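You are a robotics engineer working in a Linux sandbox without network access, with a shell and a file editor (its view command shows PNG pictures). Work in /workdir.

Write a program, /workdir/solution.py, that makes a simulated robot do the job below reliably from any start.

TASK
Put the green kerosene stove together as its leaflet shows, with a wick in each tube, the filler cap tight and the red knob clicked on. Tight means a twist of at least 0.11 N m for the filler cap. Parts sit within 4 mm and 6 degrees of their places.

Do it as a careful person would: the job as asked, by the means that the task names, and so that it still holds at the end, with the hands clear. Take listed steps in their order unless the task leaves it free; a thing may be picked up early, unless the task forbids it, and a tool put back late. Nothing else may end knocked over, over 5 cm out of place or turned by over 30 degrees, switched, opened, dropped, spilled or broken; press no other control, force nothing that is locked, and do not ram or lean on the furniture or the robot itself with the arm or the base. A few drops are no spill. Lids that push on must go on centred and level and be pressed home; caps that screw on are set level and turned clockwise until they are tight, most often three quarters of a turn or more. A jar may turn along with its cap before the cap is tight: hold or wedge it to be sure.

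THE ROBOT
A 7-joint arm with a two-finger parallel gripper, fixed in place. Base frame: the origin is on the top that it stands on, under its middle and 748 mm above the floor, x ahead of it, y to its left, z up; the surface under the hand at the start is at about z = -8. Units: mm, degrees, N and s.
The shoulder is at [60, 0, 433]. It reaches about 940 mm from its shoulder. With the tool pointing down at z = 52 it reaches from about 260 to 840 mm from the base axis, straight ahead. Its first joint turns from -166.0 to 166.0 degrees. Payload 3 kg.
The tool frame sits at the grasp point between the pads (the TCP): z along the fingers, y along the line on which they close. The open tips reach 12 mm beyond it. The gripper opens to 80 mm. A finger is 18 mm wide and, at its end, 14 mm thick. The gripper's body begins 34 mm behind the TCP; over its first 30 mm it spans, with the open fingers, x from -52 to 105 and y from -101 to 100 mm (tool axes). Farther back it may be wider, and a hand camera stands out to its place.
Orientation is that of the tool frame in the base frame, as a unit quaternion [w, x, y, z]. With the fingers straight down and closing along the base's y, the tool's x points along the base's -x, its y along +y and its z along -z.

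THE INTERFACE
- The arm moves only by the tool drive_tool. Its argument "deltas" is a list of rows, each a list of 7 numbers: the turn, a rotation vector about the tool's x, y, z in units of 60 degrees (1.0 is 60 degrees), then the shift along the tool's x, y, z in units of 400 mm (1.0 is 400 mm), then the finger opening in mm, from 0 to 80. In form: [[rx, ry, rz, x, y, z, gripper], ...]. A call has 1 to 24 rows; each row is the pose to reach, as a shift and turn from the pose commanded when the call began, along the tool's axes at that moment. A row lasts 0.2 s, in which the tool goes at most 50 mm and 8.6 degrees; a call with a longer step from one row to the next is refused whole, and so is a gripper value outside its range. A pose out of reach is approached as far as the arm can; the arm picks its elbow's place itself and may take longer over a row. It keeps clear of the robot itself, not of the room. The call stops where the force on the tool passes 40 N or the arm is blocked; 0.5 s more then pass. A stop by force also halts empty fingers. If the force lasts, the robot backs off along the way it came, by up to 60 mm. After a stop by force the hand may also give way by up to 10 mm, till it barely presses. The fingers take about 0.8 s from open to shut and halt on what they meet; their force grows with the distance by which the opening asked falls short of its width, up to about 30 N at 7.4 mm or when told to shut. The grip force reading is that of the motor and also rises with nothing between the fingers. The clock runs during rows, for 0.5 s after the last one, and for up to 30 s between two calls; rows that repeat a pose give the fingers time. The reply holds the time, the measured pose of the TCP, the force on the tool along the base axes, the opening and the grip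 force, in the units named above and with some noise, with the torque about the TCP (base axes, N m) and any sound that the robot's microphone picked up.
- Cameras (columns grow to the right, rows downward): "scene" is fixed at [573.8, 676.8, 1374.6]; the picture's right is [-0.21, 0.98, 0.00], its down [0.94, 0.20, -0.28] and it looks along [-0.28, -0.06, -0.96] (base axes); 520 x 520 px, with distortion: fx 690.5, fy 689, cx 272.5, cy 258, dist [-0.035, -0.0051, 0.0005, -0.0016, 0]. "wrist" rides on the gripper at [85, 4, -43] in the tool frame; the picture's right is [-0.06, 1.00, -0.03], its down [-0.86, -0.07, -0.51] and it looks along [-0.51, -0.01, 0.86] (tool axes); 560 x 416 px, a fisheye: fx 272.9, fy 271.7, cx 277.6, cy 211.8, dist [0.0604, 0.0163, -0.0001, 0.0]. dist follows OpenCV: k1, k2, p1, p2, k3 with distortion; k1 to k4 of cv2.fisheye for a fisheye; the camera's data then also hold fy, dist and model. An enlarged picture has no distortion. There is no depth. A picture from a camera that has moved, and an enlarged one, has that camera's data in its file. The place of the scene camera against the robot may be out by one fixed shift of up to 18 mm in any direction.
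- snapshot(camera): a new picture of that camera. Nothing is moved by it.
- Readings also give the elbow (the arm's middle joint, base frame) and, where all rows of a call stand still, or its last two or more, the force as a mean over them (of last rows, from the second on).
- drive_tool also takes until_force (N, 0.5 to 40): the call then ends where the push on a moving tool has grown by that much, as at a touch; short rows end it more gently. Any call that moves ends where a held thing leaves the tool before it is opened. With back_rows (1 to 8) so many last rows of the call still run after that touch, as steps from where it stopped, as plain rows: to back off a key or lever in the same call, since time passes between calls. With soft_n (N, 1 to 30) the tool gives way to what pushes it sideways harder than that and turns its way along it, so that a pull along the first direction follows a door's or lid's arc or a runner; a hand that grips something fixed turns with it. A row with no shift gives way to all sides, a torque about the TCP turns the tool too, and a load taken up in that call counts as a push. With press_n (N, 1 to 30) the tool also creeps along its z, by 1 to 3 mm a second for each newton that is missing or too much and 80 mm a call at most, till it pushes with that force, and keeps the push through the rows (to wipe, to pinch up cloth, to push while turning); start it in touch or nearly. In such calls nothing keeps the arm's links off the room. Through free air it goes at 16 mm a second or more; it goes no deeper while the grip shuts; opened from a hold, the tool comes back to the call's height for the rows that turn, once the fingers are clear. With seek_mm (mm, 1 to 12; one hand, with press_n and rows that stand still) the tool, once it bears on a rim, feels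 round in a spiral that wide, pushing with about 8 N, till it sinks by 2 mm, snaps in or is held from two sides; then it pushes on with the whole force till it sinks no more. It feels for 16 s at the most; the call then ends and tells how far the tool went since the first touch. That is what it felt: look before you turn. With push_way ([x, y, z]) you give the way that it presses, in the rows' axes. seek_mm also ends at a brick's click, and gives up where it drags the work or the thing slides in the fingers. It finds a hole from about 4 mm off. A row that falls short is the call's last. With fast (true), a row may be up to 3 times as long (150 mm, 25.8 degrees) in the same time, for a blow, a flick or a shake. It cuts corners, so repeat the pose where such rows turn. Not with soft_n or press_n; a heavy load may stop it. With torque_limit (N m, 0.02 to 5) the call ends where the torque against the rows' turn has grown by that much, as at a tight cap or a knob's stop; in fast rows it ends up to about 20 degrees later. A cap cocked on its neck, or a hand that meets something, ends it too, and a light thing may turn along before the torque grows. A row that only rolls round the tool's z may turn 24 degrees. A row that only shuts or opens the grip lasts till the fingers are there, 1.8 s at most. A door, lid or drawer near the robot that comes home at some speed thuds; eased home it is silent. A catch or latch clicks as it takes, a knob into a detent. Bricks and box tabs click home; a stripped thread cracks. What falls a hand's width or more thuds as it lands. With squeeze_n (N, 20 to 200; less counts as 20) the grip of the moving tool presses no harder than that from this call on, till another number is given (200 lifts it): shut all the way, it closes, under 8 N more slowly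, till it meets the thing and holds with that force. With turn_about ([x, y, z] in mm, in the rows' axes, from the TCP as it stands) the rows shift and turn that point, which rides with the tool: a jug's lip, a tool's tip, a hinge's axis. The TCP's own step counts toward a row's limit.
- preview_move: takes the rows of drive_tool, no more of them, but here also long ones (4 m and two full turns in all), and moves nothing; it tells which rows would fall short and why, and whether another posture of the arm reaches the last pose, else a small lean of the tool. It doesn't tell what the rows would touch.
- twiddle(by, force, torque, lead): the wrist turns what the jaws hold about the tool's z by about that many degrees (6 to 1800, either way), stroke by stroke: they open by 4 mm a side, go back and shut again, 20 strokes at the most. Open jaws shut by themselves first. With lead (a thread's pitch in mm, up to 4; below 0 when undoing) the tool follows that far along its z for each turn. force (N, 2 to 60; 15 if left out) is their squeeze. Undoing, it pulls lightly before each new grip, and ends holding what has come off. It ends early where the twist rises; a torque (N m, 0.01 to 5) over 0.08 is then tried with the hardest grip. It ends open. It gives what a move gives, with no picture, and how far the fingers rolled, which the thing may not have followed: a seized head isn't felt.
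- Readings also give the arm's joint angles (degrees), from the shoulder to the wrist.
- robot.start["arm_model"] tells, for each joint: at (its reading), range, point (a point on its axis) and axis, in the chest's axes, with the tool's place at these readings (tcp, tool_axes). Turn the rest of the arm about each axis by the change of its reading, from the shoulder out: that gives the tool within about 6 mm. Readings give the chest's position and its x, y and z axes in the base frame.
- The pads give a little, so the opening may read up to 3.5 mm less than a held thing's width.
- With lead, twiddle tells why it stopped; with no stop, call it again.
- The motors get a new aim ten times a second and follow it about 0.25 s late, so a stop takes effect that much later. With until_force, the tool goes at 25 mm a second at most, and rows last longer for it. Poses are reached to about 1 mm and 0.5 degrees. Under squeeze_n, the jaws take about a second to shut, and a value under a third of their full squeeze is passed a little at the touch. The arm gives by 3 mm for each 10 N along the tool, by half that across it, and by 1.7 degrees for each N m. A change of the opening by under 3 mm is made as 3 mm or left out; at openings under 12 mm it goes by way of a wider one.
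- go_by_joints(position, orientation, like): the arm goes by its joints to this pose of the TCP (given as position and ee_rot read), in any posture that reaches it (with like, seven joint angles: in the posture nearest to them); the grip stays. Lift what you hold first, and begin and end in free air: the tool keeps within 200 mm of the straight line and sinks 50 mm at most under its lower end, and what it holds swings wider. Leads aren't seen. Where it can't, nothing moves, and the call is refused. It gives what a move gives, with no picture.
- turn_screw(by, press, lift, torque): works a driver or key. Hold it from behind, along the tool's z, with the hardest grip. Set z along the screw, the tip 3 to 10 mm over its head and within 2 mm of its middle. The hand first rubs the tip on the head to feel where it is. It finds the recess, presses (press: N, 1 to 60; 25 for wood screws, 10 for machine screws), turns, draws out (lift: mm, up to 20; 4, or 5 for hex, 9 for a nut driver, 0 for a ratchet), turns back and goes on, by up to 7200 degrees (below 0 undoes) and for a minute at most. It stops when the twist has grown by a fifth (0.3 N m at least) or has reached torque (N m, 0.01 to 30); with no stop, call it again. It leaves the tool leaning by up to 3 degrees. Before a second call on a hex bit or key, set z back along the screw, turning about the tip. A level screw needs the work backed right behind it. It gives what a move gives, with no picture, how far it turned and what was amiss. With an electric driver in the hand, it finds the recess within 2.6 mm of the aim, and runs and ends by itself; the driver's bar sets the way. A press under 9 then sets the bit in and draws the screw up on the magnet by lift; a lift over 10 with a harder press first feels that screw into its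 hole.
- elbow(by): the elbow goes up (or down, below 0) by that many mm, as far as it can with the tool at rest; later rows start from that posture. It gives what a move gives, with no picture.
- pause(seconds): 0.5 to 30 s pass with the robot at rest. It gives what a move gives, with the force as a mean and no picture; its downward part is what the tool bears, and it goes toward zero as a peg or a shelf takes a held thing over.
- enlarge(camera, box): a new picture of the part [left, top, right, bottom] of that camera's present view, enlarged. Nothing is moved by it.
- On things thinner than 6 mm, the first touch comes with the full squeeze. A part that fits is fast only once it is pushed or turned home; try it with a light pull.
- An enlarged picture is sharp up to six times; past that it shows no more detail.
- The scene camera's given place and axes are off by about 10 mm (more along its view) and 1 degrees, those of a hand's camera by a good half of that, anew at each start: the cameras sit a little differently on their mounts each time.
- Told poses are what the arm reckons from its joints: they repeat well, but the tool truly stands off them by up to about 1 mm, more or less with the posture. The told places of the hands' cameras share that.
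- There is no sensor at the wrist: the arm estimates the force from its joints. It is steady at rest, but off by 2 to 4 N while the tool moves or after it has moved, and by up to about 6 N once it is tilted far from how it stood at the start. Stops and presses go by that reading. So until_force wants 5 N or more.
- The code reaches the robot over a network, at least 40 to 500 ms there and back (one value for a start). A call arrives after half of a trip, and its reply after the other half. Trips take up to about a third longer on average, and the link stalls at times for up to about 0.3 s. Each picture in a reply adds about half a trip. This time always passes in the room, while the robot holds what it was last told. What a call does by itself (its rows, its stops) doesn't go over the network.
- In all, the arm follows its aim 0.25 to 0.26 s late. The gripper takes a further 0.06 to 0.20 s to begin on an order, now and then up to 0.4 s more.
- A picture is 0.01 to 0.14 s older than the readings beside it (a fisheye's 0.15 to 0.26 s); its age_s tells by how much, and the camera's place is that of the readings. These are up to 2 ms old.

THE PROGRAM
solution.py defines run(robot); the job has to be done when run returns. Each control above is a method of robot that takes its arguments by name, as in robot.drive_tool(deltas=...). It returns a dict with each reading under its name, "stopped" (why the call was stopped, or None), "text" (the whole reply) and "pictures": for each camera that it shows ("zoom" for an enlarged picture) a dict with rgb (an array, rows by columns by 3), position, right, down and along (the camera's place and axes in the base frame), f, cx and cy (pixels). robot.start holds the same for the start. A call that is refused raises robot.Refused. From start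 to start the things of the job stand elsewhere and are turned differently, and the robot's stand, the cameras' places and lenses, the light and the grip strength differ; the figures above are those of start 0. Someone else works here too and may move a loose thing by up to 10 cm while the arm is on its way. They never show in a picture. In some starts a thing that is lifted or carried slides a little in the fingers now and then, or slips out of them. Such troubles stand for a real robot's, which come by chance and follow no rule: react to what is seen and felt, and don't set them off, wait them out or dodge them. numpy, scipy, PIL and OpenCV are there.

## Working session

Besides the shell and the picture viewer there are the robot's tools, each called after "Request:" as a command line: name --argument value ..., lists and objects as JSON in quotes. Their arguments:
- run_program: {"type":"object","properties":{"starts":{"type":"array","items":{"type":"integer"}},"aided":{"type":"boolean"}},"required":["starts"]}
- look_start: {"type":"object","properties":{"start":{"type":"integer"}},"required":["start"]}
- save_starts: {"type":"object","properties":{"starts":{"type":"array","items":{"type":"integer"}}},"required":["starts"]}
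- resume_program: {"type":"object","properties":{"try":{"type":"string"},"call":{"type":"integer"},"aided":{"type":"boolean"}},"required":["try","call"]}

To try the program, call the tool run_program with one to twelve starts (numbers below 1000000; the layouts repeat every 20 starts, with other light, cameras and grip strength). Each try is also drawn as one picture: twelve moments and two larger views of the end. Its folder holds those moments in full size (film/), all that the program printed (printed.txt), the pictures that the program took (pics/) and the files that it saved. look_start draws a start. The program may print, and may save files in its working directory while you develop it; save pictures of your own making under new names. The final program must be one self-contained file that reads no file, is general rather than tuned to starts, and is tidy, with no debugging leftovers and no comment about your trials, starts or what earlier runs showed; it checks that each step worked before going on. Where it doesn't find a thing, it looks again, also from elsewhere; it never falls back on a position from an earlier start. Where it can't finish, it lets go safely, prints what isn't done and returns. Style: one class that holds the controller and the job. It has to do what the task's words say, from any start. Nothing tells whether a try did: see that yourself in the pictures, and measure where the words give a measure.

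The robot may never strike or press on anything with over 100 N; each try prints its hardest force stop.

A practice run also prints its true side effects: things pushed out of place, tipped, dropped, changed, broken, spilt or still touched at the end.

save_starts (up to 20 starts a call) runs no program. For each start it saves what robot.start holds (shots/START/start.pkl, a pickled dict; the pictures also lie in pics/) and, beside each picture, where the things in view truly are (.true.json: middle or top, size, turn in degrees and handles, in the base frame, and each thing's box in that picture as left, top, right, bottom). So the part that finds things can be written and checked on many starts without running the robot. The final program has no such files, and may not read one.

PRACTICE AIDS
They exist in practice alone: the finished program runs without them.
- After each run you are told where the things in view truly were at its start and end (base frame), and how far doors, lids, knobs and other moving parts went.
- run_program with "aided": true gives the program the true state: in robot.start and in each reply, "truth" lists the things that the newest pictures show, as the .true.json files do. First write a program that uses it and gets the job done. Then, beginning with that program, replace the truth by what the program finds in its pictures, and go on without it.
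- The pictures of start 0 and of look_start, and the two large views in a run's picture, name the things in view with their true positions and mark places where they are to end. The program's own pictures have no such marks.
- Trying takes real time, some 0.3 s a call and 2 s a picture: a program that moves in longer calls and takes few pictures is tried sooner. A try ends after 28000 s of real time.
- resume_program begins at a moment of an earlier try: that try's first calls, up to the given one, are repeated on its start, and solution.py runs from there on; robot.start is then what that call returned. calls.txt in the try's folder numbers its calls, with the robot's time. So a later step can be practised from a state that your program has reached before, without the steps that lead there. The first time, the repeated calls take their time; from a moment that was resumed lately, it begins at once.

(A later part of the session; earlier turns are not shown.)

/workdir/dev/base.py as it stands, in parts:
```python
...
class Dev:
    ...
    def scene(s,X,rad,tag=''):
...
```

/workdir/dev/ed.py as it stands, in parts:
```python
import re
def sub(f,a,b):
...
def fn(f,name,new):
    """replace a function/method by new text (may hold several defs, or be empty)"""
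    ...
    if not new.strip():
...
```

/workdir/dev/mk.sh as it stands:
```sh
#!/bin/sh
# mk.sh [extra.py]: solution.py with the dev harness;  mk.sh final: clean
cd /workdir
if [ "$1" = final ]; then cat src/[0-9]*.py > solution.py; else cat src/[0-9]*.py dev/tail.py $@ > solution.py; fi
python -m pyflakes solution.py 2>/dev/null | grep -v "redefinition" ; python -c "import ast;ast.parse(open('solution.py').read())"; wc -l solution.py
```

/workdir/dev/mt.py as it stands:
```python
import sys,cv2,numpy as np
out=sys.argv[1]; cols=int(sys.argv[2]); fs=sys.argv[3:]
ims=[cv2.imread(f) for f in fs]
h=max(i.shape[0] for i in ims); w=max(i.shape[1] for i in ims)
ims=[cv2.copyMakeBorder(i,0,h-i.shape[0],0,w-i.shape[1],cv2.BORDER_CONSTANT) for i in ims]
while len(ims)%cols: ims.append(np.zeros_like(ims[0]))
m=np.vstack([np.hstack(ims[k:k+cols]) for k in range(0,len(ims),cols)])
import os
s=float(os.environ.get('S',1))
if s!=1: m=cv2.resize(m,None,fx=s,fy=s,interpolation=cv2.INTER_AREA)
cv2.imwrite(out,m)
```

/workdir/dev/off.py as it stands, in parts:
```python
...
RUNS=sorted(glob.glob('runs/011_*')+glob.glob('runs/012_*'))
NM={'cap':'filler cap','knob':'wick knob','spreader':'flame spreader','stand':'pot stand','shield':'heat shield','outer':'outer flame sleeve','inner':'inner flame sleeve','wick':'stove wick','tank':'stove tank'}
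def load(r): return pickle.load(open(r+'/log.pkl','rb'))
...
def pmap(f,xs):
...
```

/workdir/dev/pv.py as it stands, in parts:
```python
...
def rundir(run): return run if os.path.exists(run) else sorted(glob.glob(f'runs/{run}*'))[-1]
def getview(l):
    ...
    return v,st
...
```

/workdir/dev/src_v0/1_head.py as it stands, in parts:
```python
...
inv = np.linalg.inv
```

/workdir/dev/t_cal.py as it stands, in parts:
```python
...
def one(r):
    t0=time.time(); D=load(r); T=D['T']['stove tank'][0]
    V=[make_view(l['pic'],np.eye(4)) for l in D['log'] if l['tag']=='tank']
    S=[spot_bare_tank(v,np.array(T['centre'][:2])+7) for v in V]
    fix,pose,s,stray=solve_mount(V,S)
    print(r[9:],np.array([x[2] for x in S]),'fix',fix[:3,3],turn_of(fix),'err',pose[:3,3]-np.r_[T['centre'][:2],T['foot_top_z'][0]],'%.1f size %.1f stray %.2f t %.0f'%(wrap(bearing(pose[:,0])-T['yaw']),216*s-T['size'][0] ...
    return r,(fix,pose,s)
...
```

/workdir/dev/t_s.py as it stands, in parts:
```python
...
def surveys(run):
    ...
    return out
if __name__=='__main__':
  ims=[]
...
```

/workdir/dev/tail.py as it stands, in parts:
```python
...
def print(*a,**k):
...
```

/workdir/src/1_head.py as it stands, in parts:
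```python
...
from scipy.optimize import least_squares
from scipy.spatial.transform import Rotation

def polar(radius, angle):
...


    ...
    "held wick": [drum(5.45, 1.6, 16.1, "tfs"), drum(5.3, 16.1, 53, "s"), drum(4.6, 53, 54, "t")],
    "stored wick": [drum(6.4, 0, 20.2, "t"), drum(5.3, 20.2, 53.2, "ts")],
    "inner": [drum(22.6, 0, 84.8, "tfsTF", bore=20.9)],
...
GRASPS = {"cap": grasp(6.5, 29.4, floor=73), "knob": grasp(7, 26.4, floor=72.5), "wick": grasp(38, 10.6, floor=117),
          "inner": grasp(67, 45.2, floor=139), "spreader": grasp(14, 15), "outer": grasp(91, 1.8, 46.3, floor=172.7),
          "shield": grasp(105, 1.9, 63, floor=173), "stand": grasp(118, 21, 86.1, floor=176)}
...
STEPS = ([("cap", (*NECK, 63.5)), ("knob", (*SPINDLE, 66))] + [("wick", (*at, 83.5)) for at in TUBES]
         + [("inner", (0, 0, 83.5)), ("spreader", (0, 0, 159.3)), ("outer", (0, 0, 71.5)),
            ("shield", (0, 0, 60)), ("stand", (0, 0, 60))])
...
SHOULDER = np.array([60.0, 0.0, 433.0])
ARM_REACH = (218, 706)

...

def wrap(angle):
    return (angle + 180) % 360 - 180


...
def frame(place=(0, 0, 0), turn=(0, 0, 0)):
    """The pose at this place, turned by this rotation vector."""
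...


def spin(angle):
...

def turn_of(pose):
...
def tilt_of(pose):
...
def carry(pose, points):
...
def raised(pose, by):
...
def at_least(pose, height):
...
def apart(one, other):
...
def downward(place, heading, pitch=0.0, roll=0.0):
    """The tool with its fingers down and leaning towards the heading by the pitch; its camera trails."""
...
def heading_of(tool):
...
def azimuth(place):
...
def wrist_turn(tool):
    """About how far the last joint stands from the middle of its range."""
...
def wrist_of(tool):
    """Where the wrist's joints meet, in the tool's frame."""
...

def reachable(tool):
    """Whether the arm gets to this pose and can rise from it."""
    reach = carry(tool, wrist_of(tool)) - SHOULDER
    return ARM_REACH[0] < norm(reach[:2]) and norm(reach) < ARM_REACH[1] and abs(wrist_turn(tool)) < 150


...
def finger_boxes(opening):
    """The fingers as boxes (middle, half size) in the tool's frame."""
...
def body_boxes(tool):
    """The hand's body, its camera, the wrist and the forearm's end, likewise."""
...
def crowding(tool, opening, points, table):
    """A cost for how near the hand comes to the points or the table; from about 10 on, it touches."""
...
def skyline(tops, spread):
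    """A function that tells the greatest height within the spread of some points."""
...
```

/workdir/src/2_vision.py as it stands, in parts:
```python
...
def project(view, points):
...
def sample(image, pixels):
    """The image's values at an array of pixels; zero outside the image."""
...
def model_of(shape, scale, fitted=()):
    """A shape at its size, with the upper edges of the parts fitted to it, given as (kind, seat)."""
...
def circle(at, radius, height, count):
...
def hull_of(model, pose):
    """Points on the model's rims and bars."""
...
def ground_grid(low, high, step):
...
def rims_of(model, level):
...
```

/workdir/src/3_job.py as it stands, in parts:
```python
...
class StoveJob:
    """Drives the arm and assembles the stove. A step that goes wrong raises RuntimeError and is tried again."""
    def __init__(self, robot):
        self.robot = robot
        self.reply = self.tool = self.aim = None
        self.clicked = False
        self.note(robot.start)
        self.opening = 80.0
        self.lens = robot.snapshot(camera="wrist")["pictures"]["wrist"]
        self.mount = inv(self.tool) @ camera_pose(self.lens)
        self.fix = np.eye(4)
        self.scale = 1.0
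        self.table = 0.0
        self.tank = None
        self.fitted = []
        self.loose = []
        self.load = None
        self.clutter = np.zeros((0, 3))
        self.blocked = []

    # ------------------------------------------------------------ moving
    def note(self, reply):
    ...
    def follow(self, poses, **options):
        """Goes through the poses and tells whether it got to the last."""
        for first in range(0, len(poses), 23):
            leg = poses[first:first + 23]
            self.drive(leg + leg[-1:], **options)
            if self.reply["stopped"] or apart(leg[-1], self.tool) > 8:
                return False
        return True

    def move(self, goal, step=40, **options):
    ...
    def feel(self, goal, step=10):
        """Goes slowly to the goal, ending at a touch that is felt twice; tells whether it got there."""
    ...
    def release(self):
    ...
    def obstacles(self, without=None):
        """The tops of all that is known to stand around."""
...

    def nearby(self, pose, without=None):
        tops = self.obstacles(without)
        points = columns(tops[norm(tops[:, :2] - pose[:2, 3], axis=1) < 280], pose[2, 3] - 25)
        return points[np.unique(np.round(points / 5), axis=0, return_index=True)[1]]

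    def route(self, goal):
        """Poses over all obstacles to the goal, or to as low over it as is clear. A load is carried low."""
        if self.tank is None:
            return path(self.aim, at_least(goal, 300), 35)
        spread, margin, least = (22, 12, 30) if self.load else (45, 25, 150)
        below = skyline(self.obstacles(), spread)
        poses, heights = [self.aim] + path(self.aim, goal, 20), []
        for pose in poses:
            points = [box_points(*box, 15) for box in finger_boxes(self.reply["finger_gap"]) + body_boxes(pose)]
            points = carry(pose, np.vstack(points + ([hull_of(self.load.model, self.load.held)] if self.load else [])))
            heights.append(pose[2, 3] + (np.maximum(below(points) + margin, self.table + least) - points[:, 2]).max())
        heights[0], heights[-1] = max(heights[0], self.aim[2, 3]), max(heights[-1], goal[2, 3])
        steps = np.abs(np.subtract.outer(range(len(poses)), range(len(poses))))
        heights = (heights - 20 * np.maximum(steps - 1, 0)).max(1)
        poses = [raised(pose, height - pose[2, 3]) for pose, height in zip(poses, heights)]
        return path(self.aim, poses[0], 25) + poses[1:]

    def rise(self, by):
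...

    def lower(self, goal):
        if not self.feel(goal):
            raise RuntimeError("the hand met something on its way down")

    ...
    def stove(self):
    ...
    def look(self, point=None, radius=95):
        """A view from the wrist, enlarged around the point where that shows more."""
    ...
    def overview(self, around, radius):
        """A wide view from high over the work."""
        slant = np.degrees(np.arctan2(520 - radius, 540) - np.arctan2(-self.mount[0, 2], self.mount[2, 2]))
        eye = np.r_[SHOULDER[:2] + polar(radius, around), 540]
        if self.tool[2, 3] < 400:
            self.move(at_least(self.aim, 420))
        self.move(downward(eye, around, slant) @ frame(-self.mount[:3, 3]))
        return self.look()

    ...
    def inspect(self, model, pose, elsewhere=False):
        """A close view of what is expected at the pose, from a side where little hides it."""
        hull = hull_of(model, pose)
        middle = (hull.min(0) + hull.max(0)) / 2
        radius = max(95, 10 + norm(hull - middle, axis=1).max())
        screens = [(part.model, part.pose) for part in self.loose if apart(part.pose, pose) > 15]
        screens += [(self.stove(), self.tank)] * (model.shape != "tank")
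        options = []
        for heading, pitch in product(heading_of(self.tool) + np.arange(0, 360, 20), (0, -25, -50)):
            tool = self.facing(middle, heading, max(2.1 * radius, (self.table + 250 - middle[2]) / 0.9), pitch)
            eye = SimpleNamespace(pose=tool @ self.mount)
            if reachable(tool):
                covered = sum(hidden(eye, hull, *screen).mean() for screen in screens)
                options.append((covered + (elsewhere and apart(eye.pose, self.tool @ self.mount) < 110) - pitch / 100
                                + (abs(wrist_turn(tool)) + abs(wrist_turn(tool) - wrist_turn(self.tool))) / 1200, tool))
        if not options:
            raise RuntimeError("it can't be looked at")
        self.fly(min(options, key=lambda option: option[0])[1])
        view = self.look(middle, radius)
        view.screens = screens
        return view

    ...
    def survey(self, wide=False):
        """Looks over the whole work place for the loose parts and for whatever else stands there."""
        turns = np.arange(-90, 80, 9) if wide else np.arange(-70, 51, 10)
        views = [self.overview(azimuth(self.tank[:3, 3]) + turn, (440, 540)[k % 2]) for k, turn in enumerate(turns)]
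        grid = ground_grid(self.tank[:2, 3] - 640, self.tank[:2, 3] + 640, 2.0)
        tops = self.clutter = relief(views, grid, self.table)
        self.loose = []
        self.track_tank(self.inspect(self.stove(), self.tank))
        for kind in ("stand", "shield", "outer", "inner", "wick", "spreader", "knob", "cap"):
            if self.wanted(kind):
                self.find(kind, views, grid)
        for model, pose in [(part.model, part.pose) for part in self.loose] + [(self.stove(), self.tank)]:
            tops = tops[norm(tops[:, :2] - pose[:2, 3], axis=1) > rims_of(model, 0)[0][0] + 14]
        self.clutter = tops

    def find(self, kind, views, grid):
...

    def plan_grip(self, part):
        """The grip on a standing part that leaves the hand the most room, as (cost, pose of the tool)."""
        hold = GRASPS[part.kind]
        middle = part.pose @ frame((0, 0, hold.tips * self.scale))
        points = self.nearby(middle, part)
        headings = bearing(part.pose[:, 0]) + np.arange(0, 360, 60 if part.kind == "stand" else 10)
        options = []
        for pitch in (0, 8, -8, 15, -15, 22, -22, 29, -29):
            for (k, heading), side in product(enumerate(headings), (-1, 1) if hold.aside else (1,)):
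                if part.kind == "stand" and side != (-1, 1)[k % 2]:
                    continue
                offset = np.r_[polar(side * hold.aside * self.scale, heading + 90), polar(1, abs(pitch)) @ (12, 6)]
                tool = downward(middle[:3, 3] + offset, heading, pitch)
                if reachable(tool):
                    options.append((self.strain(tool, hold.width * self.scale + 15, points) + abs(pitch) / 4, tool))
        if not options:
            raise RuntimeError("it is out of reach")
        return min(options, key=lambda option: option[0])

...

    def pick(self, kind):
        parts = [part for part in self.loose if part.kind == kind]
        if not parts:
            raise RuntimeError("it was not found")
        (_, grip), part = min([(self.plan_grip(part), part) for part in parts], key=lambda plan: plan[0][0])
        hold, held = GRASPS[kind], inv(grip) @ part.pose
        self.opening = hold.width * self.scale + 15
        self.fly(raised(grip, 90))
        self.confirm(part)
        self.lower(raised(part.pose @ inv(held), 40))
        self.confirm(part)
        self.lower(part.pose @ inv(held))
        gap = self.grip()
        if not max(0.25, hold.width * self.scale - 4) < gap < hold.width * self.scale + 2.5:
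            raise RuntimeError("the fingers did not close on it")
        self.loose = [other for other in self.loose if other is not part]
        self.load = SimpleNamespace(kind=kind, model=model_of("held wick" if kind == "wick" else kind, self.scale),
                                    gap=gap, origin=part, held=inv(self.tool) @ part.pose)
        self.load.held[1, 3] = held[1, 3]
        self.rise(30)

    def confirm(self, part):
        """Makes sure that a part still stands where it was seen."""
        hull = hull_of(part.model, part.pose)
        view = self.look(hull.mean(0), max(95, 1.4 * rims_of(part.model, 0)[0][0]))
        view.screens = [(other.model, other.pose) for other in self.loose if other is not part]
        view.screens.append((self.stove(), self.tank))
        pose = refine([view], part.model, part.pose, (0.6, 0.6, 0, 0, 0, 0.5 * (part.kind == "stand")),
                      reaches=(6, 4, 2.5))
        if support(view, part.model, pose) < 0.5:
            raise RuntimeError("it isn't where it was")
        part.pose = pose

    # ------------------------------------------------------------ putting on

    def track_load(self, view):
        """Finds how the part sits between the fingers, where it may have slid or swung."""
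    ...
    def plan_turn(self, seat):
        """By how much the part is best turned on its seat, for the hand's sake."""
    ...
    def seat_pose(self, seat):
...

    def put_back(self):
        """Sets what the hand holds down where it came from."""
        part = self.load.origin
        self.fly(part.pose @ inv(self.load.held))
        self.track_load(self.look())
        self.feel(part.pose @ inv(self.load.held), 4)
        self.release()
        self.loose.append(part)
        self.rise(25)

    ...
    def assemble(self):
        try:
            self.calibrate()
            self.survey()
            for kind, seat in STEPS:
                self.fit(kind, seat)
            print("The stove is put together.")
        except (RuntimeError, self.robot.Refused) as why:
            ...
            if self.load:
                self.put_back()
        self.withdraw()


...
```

```bash
cd /workdir && cat > dev/p3.py <<'E'
from ed import *
sub(1,'ARM_REACH = (218, 706)','ARM_REACH = (216, 706)')
fn(1,'reachable','''
def reach_of(tool):
    """The way from the shoulder to the wrist."""
    return carry(tool, wrist_of(tool)) - SHOULDER


def reachable(tool):
    reach = reach_of(tool)
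    return ARM_REACH[0] < norm(reach) < ARM_REACH[1] and norm(reach[:2]) > 130 and abs(wrist_turn(tool)) < 150


def eased(tool):
    """The pose, leaning outward as far as the wrist needs to keep its distance from the shoulder."""
    lean = frame(tool[:3, 3], np.r_[polar(1, azimuth(tool[:3, 3]) + 90), 0]) @ frame(-tool[:3, 3])
    while norm(reach_of(tool)) < ARM_REACH[0]:
        tool = lean @ tool
    return tool


def in_rows(start, poses):
    """The poses, eased, with more between those that are too far apart for one row."""
    rows = [start]
    for pose in map(eased, poses):
        last, change = rows[-1], inv(rows[-1]) @ pose
        count = int(max(norm(change[:3, 3]) / 48, norm(turn_of(change)) / 8.2)) + 1
        rows += [last @ frame(t * change[:3, 3], t * turn_of(change)) for t in np.arange(1, count + 1) / count]
    return rows[1:]
''')
sub(3,'''        for first in range(0, len(poses), 23):
''','''        poses = in_rows(self.aim, poses)
        for first in range(0, len(poses), 23):
''')
sub(3,'''            points = carry(pose, np.vstack(points + ([hull_of(self.load.model, self.load.held)] if self.load else [])))
            heights.append(pose[2, 3] + (np.maximum(below(points) + margin, self.table + least) - points[:, 2]).max())
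''','''            points = np.vstack(points + ([hull_of(self.load.model, self.load.held)] if self.load else []))
            pose = raised(pose, lift(carry(pose, points)))
            heights.append(pose[2, 3] + max(0, lift(carry(eased(pose), points))))
''')
sub(3,'''        below = skyline(self.obstacles(), spread)
''','''        below = skyline(self.obstacles(), spread)

        def lift(placed):
            return (np.maximum(below(placed) + margin, self.table + least) - placed[:, 2]).max()

''')
fn(3,'fly','''
    def swing(self, goal):
        """Goes by the joints to a pose high in the air, into the posture with the elbow straight up."""
        if self.tool[2, 3] < 400:
            self.move(at_least(self.aim, 420))
        like = [azimuth(goal[:3, 3]), 0, 0, 110, 0, 70, -45 - wrist_turn(goal)]
        turn = np.roll(Rotation.from_matrix(goal[:3, :3]).as_quat(), 1)
        try:
            self.note(self.robot.go_by_joints(position=goal[:3, 3].tolist(), orientation=turn.tolist(), like=like))
        except self.robot.Refused:
            self.move(goal)

    def fly(self, goal):
        """Goes along the route to the goal, after setting right an arm that has wound up."""
        around = azimuth(self.tool[:3, 3])
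        aside = polar(1, around + 90) @ (self.reply["elbow"] - SHOULDER)[:2]
        if not self.load and (abs(aside) > 110 or abs(self.reply["joint angles"][2]) > 60):
            self.swing(downward(np.r_[SHOULDER[:2] + polar(520, around), 420], around + 45 + wrist_turn(goal)))
        if not self.follow(self.route(goal)) and (self.reply["stopped"] or not self.follow(self.route(goal))):
            self.blocked.append(goal)
            raise RuntimeError("the hand was stopped on its way")
''')
sub(3,'''        if self.tool[2, 3] < 400:
            self.move(at_least(self.aim, 420))
        self.move(downward(eye''','''        self.swing(downward(eye''')
sub(3,'''np.arange(0, 360, 20), (0, -25, -50)):''','''np.arange(0, 360, 20), (0, 20, -25, -50)):''')
sub(3,'''< 110) - pitch / 100
                                + (abs''','''< 110)
                                + abs(pitch) / 100
                                + (abs''')
sub(3,'''    def lower(self, goal):
        if not self.feel(goal):''','''    def lower(self, goal, step=10):
        if not self.feel(goal, step):''')
sub(3,'self.lower(part.pose @ inv(held))','self.lower(part.pose @ inv(held), 3)')
E
cd dev && python p3.py && cd .. && cat > dev/t_g.py <<'E'
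from off import *
import json
def job_of(n):
    T=[]
    for f in glob.glob(f'shots/{n}/pics/*scene.true.json')+glob.glob(f'shots/{n}/pics/*wrist.true.json')+glob.glob(f'shots/{n+20}/pics/*.true.json'):
        d=json.load(open(f)); d=d if isinstance(d,list) else d.get('things',d)
        T+=[t for t in d if not any(u['name']==t['name'] and (t['name']!='stove wick' or norm(np.subtract(u['centre'],t['centre'])[:2])<15) for u in T)]
    j=StoveJob.__new__(StoveJob); t=[t for t in T if t['name']=='stove tank'][0]
    j.scale=t['size'][0]/216; j.table=t['foot_top_z'][0]; j.tank=frame((*t['centre'][:2],j.table),(0,0,t['yaw'])); j.fitted=[]; j.loose=[]; j.load=None; j.blocked=[]; C=[np.zeros((0,3))]
    for t in T:
        k=[k for k in NM if NM[k]==t['name']]
        if not k: C.append(circle(np.array(t['centre'][:2]),max(t['size'][:2])/2,t['foot_top_z'][1],20))
        elif k[0]!='tank': k=k[0]; j.loose.append(SimpleNamespace(kind=k,model=model_of('stored wick' if k=='wick' else k,j.scale),pose=frame((*t['centre'][:2],j.table+5.8*(k=='wick')),(0,0,t['yaw']))))
    j.clutter=np.vstack(C); j.truth=T; return j
def one(n):
    j=job_of(n); out=[]
    for kind,seat in STEPS:
        try:
            (c,g),p=min([(j.plan_grip(p),p) for p in j.loose if p.kind==kind],key=lambda x:x[0][0])
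        except Exception as e: out.append('%s %s'%(kind,str(e)[:10])); continue
        j.loose=[q for q in j.loose if q is not p]; j.tool=g; j.load=SimpleNamespace(kind=kind,gap=GRASPS[kind].width,held=inv(g)@p.pose)
        s=j.seat_pose(seat); T=s@spin(j.plan_turn(s))@inv(j.load.held); c2=crowding(T,j.load.gap+10,j.nearby(s),j.table)+100*(not reachable(T))
        if c>7 or c2>12 or tilt_of(g)<170: out.append('%s %.0f/%.0f p%.0f r%.0f'%(kind,c,c2,180-tilt_of(g),norm(g[:2,3]-SHOULDER[:2])))
        j.fitted.append((kind,seat))
    return '%d %s'%(n,' | '.join(out))
if __name__=='__main__': print('\n'.join(pmap(one,range(20))))
E
time python dev/t_g.py
```

```text
0 knob 1/194 p0 r574 | wick 2/58 p0 r748 | wick 8/2 p8 r721 | inner 6/3 p15 r720 | outer 0/20 p0 r776 | shield 6/18 p8 r638
1 wick 0/15 p0 r712 | inner 8/0 p22 r812 | outer 5/18 p8 r750 | shield 14/17 p15 r630
2 knob 0/97 p0 r549 | wick 4/2 p15 r806 | inner 8/0 p15 r813 | outer 21/19 p8 r764 | shield 14/18 p8 r594
3 wick 7/2 p8 r687 | inner 9/0 p29 r841 | outer 0/20 p0 r659 | shield 0/19 p0 r770
4 outer 1/24 p0 r759 | shield 0/22 p0 r356
5 knob 0/251 p0 r565 | wick 1/28 p0 r677 | wick 3/34 p0 r711 | wick 10/3 p22 r656 | wick 12/3 p29 r690 | wick 11/2 p8 r725 | outer 8/23 p8 r747 | shield 0/20 p0 r365 | stand 7/2 p8 r671
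6 cap 7/1 p8 r626 | knob 0/268 p0 r579 | outer 8/21 p22 r710 | shield 7/19 p22 r610
7 cap 7/2 p0 r472 | knob 0/17 p0 r615 | inner 6/0 p15 r812 | outer 6/18 p8 r751 | shield 8/17 p0 r581
8 knob 5/112 p0 r477 | inner 11/0 p29 r831 | outer 6/19 p8 r741 | shield 12/19 p8 r685
9 outer 0/24 p0 r733 | shield 0/23 p0 r638
10 outer 0/24 p0 r748 | shield 0/23 p0 r312
11 knob 6/181 p0 r640 | outer 11/20 p29 r587 | shield 0/21 p0 r755
12 knob 2/78 p0 r545 | outer 19/20 p29 r605 | shield 1/18 p0 r778
13 cap 9/2 p0 r748 | knob 6/121 p0 r642 | inner 4/0 p15 r816 | outer 0/19 p0 r729 | shield 10/20 p29 r616
14 cap 37/2 p0 r245 | wick 11/3 p22 r578 | wick 11/3 p29 r611 | wick 9/2 p15 r645 | outer 0/17 p0 r730 | shield 9/16 p15 r591
15 knob 2/75 p0 r659 | inner 6/0 p15 r792 | spreader 10/4 p15 r452 | outer 4/18 p8 r749 | shield 4/17 p8 r616
16 knob 6/241 p8 r461 | wick 38/3 p22 r687 | wick 51/4 p22 r715 | wick 54/4 p29 r744 | wick 80/2 p0 r714 | wick 94/3 p22 r683 | wick 96/5 p29 r654 | inner 10/0 p22 r832 | spreader 9/4 p22 r455 | outer 0/17 p0 r762 | shield 16/19 p29 r569
17 knob 9/87 p15 r702 | wick 10/3 p15 r745 | wick 11/4 p15 r804 | wick 15/2 p0 r769 | wick 23/3 p29 r828 | wick 44/2 p15 r794 | inner 60/0 p22 r784 | outer 9/19 p8 r750 | shield 7/19 p22 r713
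18 knob 7/216 p8 r558 | wick 0/23 p0 r734 | inner 5/0 p15 r819 | outer 6/20 p22 r712 | shield 9/19 p0 r664
19 knob 0/123 p0 r610 | wick 8/3 p15 r673 | inner 4/0 p15 r803 | outer 5/23 p8 r745 | shield 9/23 p29 r637
real	2m36.160s
user	5m1.446s
sys	0m0.134s
```

```bash
cd /workdir && cat > dev/t_g2.py <<'E'
from t_g import *
for n in (0,5,16,17):
    j=job_of(n)
    print(n,j.tank[:3,3],[ (t['name'],t['centre'][:2],t['size'],t['yaw']) for t in j.truth if t['name'] not in NM.values()])
E
python dev/t_g2.py; S=0.75 python dev/mt.py v/a.png 3 shots/{0,5,14,16,17,2}/pics/000_scene.png
```

```text
0 [168. 498.  -8.] [('stove leaflet', [-70.0, 373.0], [406.0, 186.0, 256.0], 136.0), ('wick holder', [56.0, 735.0], [125.0, 76.0, 26.0], 128.0), ('plunger', [414.0, 166.0], [37.0, 37.0, 132.0], 98.0), ('barrel lid', [505.0, 227.0], [56.0, 56.0, 19.0], 124.0)]
5 [ 92. 468.  -5.] [('stove leaflet', [-177.0, 420.0], [398.0, 183.0, 252.0], 138.0), ('wick holder', [58.0, 700.0], [118.0, 72.0, 25.0], 121.0)]
16 [433. 219.  -8.] [('stove leaflet', [225.0, 435.0], [409.0, 188.0, 259.0], 85.0), ('wick holder', [419.0, 599.0], [127.0, 78.0, 27.0], 107.0)]
17 [530. 327. -10.] [('stove leaflet', [240.0, 454.0], [414.0, 190.0, 261.0], 96.0)]
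```

View /workdir/v/a.png

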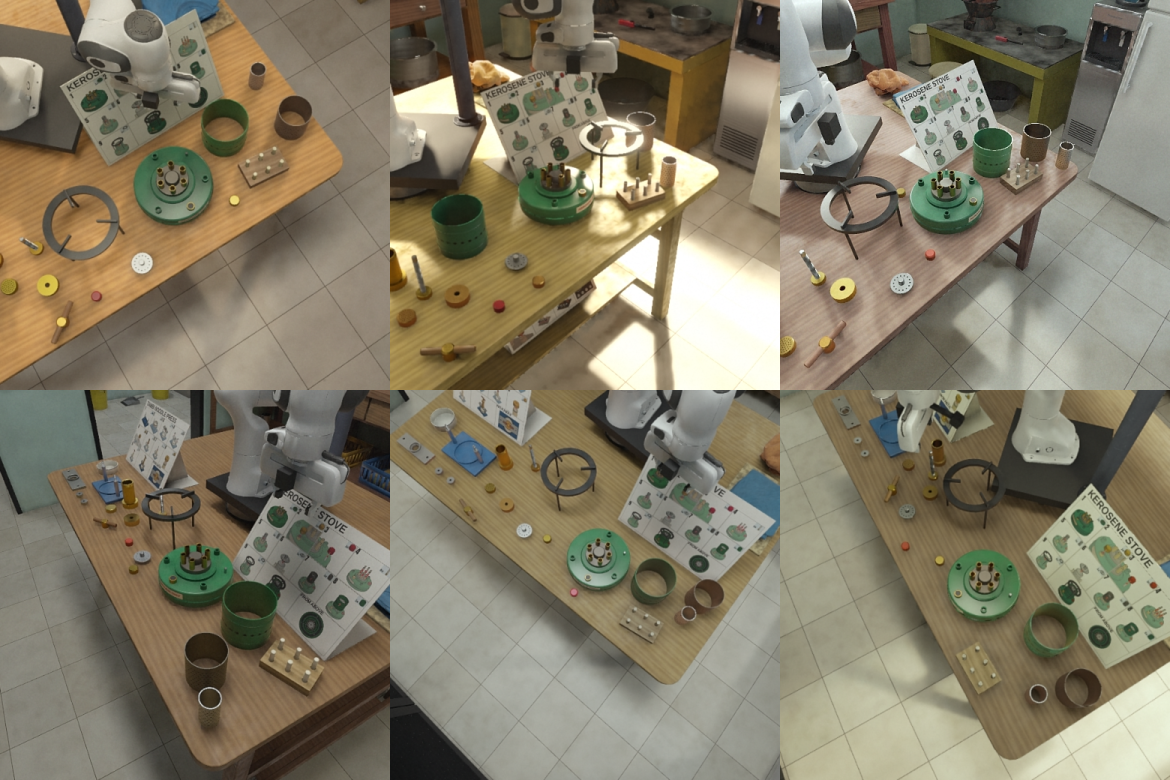

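```bash
cd /workdir && python - <<'E'
s=open('dev/t_g.py').read()
s=s.replace("        if not k: C.append","""        if 'leaflet' in t['name'] or 'holder' in t['name']:
            F=frame((*t['centre'][:2],j.table),(0,0,t['yaw'])); a,b,h=t['size']; sg=np.sign(carry(inv(F),j.tank[:3,3])[1])
            C.append(carry(F,[(x,sg*(b/2-u*b*(.7 if h>50 else 1)),u*h if h>50 else h) for x in np.linspace(-a/2,a/2,40) for u in np.linspace(0,1,20)]))
        elif not k: C.append""").replace("c2>12","c2>25").replace("c>7 or","c>10 or").replace(" or tilt_of(g)<170","")
open('dev/t_g.py','w').write(s)
E
time python dev/t_g.py
```

```text
0 
1 
2 
3 
4 
5 wick 10/3 p22 r656 | wick 12/3 p29 r690 | wick 11/2 p8 r725
6 
7 
8 
9 
10 
11 
12 
13 
14 cap 38/2 p0 r245 | wick 11/3 p22 r578 | wick 11/2 p8 r645 | wick 10/4 p22 r611
15 spreader 10/4 p15 r452
16 
17 wick 11/2 p8 r794 | wick 15/4 p29 r828
18 
19 
real	2m50.201s
user	5m25.586s
sys	0m0.084s
```

```bash
cd /workdir && cat > dev/t_g2.py <<'E'
from t_g import *
def rooms(j,tool,opening,part):
    pts=j.nearby(tool,part); local=carry(inv(tool),pts)
    return np.array([(np.abs(local-m)-h).max(1).min() for m,h in finger_boxes(opening)+body_boxes(tool)]).round()
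j=job_of(14); p=[p for p in j.loose if p.kind=='cap'][0]
for k in range(2):
    c,g=j.plan_grip(p); print(c,heading_of(g),tilt_of(g),rooms(j,g,45,p))
    j.loose=[q for q in j.loose if q.kind!='stand']
for n in (17,5):
  j=job_of(n)
  for i in range(6):
    (c,g),p=min([(j.plan_grip(p),p) for p in j.loose if p.kind=='wick'],key=lambda x:x[0][0]); print(round(c),round(heading_of(g)),round(180-tilt_of(g)),rooms(j,g,26,p)); j.loose=[q for q in j.loose if q is not p]
E
python dev/t_g2.py
```

```text
37.66376956108804 -117.0 180.0 [62. 61. 55. 16. 10.  5. -6. 10. 19. 23. 21. 16.]
5.2786589607109615 -17.000000000000025 180.0 [47. 46. 46. 47. 46. 46. 29. 30.  6. 20. 50. 17.]
6 -160 8 [10.  4. 13. 28. 27. 29. 25. 46. 25. 43. 39. 63.]
8 -123 15 [10. 13. 14. 37. 40. 42. 23. 26. 19. 41. 29. 43.]
10 155 15 [ 8. 11. 19. 14. 16. 18. 13. 20.  6. 44. 60. 70.]
11 -119 8 [36. 37. 31. 12. 13. 15.  3. 25.  8. 42. 39. 65.]
9 176 0 [21. 15. 14. 25. 22. 19.  8. 11.  4. 43. 51. 91.]
15 -156 29 [53. 46. 44. 66. 63. 56. 34. 26. 12. 71. 10. 11.]
1 169 0 [13. 12. 14. 17. 16. 16. 27. 26. 22. 44. 40. 68.]
3 -177 0 [ 6.  5. 14. 21. 15. 14. 32. 25. 23. 44. 40. 68.]
2 -162 0 [25. 26. 27. 18. 15. 15. 18. 35. 19. 44. 40. 68.]
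10 -157 15 [ 8.  5. 15. 26. 28. 30. 21. 28.  4. 45. 48. 88.]
12 -169 29 [ 5. 10. 20. 13. 18. 21. 21. 29. 10. 48. 58. 81.]
11 -129 8 [19. 12.  6. 36. 35. 37.  5. 28.  4. 26. 44. 81.]
```

```bash
cd /workdir && cat > dev/p4.py <<'E'
from ed import *
fn(3,'obstacles','''
    def obstacles(self, *without):
        """The tops of all that is known to stand around."""
        tops = [self.clutter, np.c_[PLATE, np.full(len(PLATE), 45)], circle(SHOULDER[:2], 85, 290, 40)]
        tops += [hull_of(part.model, part.pose) for part in self.loose if all(part is not other for other in without)]
        return np.vstack(tops + [hull_of(self.stove(), self.tank)])
''')
sub(3,'''    def nearby(self, pose, without=None):
        tops = self.obstacles(without)''','''    def nearby(self, pose, *without):
        tops = self.obstacles(*without)''')
sub(1,'ARM_REACH = (216, 706)','ARM_REACH = (216, 706)\nPLATE = np.array(list(product(range(-170, 171, 20), repeat=2)))')
sub(3,'def plan_grip(self, part):','def plan_grip(self, part, *without):')
sub(3,'self.nearby(middle, part)','self.nearby(middle, part, *without)')
sub(3,'''    def pick(self, kind):
        parts = [part for part in self.loose if part.kind == kind]
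        if not parts:
            raise RuntimeError("it was not found")
        (_, grip), part = min([(self.plan_grip(part), part) for part in parts], key=lambda plan: plan[0][0])
        hold, held = GRASPS[kind], inv(grip) @ part.pose
''','''    def pick(self, kind):
        """Takes the part of this kind that is easiest to get at."""
        plans = [(*self.plan_grip(part), part) for part in self.loose if part.kind == kind]
        if not plans:
            raise RuntimeError("it was not found")
        cost, _, part = cheapest(plans)
        if cost > 18:
            self.make_room(part, cost)
        self.take(part)

    def make_room(self, part, cost):
        """Sets aside the loose neighbour that keeps the hand from a part, if there is one."""
        plans = [(self.plan_grip(part, other)[0] + self.plan_grip(other)[0], other) for other in self.loose
                 if other.kind != "wick" and 0 < apart(other.pose, part.pose) < 260]
        _, neighbour = cheapest(plans + [(cost - 4, None)])
        if neighbour:
            self.take(neighbour)
            self.set_down(self.free_place())

    def free_place(self):
        """A pose on the table where the load leaves room around the stove and the other parts."""
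        radius, origin = rims_of(self.load.origin.model, 0)[0][0], self.load.origin.pose
        edge = cv2.convexHull(np.float32(self.ground))
        work = KDTree(np.vstack([hull_of(self.stove(), self.tank)] + [p.pose[:3, 3] for p in self.loose])[:, :2])
        rest, options = KDTree(self.obstacles()[:, :2]), []
        for shift in product(range(-400, 401, 20), range(-400, 401, 20), [0]):
            pose = frame(shift) @ origin
            if cv2.pointPolygonTest(edge, pose[:2, 3], True) > radius and reachable(pose @ inv(self.load.held)):
                room = min(work.query(pose[:2, 3])[0] - radius, 5 * (rest.query(pose[:2, 3])[0] - radius), 130)
                options.append((norm(shift) / 20 - room, pose))
        return cheapest(options + [(0, origin)])[1]

    def take(self, part):
        kind, grip = part.kind, self.plan_grip(part)[1]
        hold, held = GRASPS[kind], inv(grip) @ part.pose
''')
fn(3,'put_back','''
    def set_down(self, pose):
        """Stands what the hand holds on the table."""
        part = self.load.origin
        self.fly(pose @ inv(self.load.held))
        self.track_load(self.look())
        self.feel(pose @ inv(self.load.held), 4)
        self.release()
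        self.loose.append(SimpleNamespace(kind=part.kind, model=part.model, pose=pose))
        self.rise(25)
''')
sub(3,'self.put_back()','self.set_down(self.load.origin.pose)')
sub(3,'''        self.blocked = []
''','''        self.ground = PLATE
        self.blocked = []
''')
sub(3,'''> rims_of(model, 0)[0][0] + 14]
''','''> rims_of(model, 0)[0][0] + 14]
            self.ground = np.vstack([self.ground, hull_of(model, pose)[:, :2]])
''')
sub(1,'from scipy.spatial.transform','from scipy.spatial import KDTree\nfrom scipy.spatial.transform')
sub(1,'def wrap(angle):','''def cheapest(options):
    """Of some tuples that begin with a cost, the one that costs least."""
    return min(options, key=lambda option: option[0])


def wrap(angle):''')
sub(3,'self.fly(min(options, key=lambda option: option[0])[1])','self.fly(cheapest(options)[1])')
sub(3,'return min(options, key=lambda option: option[0])','return cheapest(options)')
E
cd dev && python p4.py && cd .. && cat > dev/t_g2.py <<'E'
from t_g import *
j=job_of(14); p=[p for p in j.loose if p.kind=='stand'][0]
j.ground=np.vstack([PLATE]+[hull_of(q.model,q.pose)[:,:2] for q in j.loose])
c,g=j.plan_grip(p); j.loose=[q for q in j.loose if q is not p]; j.load=SimpleNamespace(origin=p,held=inv(g)@p.pose)
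t=time.time(); P=j.free_place(); print(P[:3,3],time.time()-t); p.pose=P; j.loose.append(p)
for q in j.loose:
    if q.kind!='wick': print(q.kind,j.plan_grip(q)[0])
E
python dev/t_g2.py; dev/mk.sh
```

```text
[ 245. -252.    0.] 0.03441190719604492
inner 4.199392567430395
outer 8.720706689081469e-05
spreader 1.175584681813114
shield 0.0025456031567761325
cap 37.66376956108804
knob 4.787066683998638
stand 0.19515756059441736
1287 solution.py
```

```bash
cd /workdir && cat > dev/top.py <<'E'
# top.py RUN [survey no]: top-down mosaic of a survey with the clutter points
from t_s import *
def mosaic(views,grid,z):
    L=np.dstack([grid,np.full(grid.shape[:2],z)]); best=np.full(grid.shape[:2],1e9); im=np.zeros(grid.shape[:2]+(3,))
    for v in views:
        px=project(v,L); d=norm(grid-v.pose[:2,3],axis=2)+1e9*(sample(v.clear,px)<.99); m=d<best; im[m]=sample(v.image,px)[m]; best=np.minimum(best,d)
    return np.ascontiguousarray(im.astype(np.uint8)[...,::-1])
if __name__=='__main__':
    S=surveys(sys.argv[1])[int((sys.argv+[0])[2])]; views=[getview(l)[0] for l in S]; st=getview(S[0])[1]; D=load(rundir(sys.argv[1]))
    grid=ground_grid(st.tank[:2,3]-640,st.tank[:2,3]+640,1.4); im=mosaic(views,grid,st.table)
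    for p in D['clutter']: cv2.circle(im,tuple(((p[:2]-grid[0,0])/1.4).astype(int).tolist()),0,(255,int(min(255,p[2])),0))
    cv2.imwrite('v/a.png',im[::-1]); print(grid[-1,0])
E
python dev/top.py 018_start34
```

```text
[-186.87  516.98]
```

View /workdir/v/a.png

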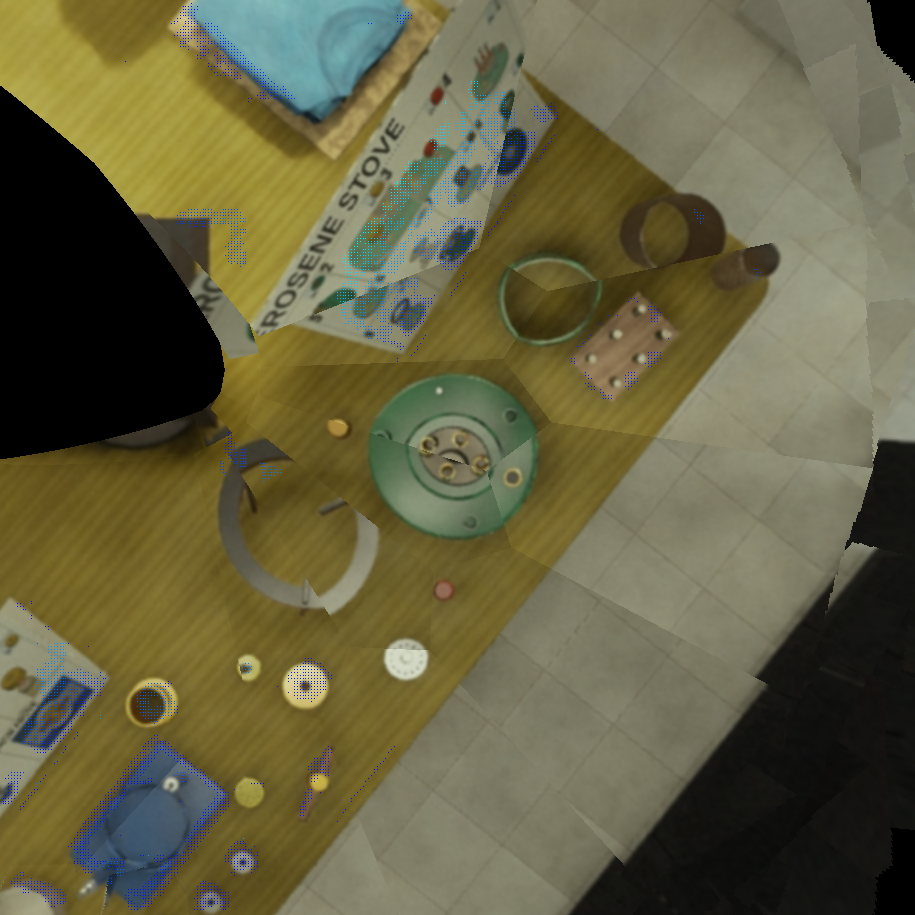

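```bash
cd /workdir && cat > dev/p5.py <<'E'
from ed import *
fn(3,'free_place','''
    def free_place(self):
        """A pose on the table where the load leaves room around the stove and the other parts."""
        radius, origin = rims_of(self.load.origin.model, 0)[0][0], self.load.origin.pose
        beside = self.clutter[KDTree(self.ground).query(self.clutter[:, :2])[0] < 150, :2]
        edge = cv2.convexHull(np.float32(np.vstack([self.ground, beside])))
        things, options = KDTree(self.obstacles()[:, :2]), [(np.inf, origin)]
        for shift in product(range(-400, 401, 10), range(-400, 401, 10), [0]):
            pose = frame(shift) @ origin
            room = min(things.query(pose[:2, 3])[0], cv2.pointPolygonTest(edge, pose[:2, 3], True) + 25) - radius
            if room > 12 and reachable(pose @ inv(self.load.held)):
                lack = [125 - apart(part.pose, pose) for part in self.loose] + [200 - apart(self.tank, pose)]
                options.append((np.maximum(np.add(lack, radius), 0).sum() + 3 * max(0, 30 - room) + norm(shift) / 20, pose))
        return cheapest(options)[1]
''')
E
cd dev && python p5.py && cd .. && cat > dev/t_g2.py <<'E'
from t_g import *
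j=job_of(14); p=[p for p in j.loose if p.kind=='stand'][0]; j.clutter=load('runs/018_start34')['clutter']
j.ground=np.vstack([PLATE]+[hull_of(q.model,q.pose)[:,:2] for q in j.loose])
c,g=j.plan_grip(p); j.loose=[q for q in j.loose if q is not p]; j.load=SimpleNamespace(origin=p,held=inv(g)@p.pose)
t=time.time(); P=j.free_place(); print(P[:3,3],time.time()-t); p.pose=P; j.loose.append(p)
for q in j.loose:
    if q.kind!='wick': print(q.kind,j.plan_grip(q)[0])
E
python dev/t_g2.py; dev/mk.sh
```

```text
[ 185. -292.    0.] 0.1296703815460205
inner 4.429915987131326
outer 8.720706689081469e-05
spreader 0.03816355282194364
shield 0.0025456031567761325
cap 5.2786589607109615
knob 0.7989666342172264
stand 0.09413838676132287
1288 solution.py
```

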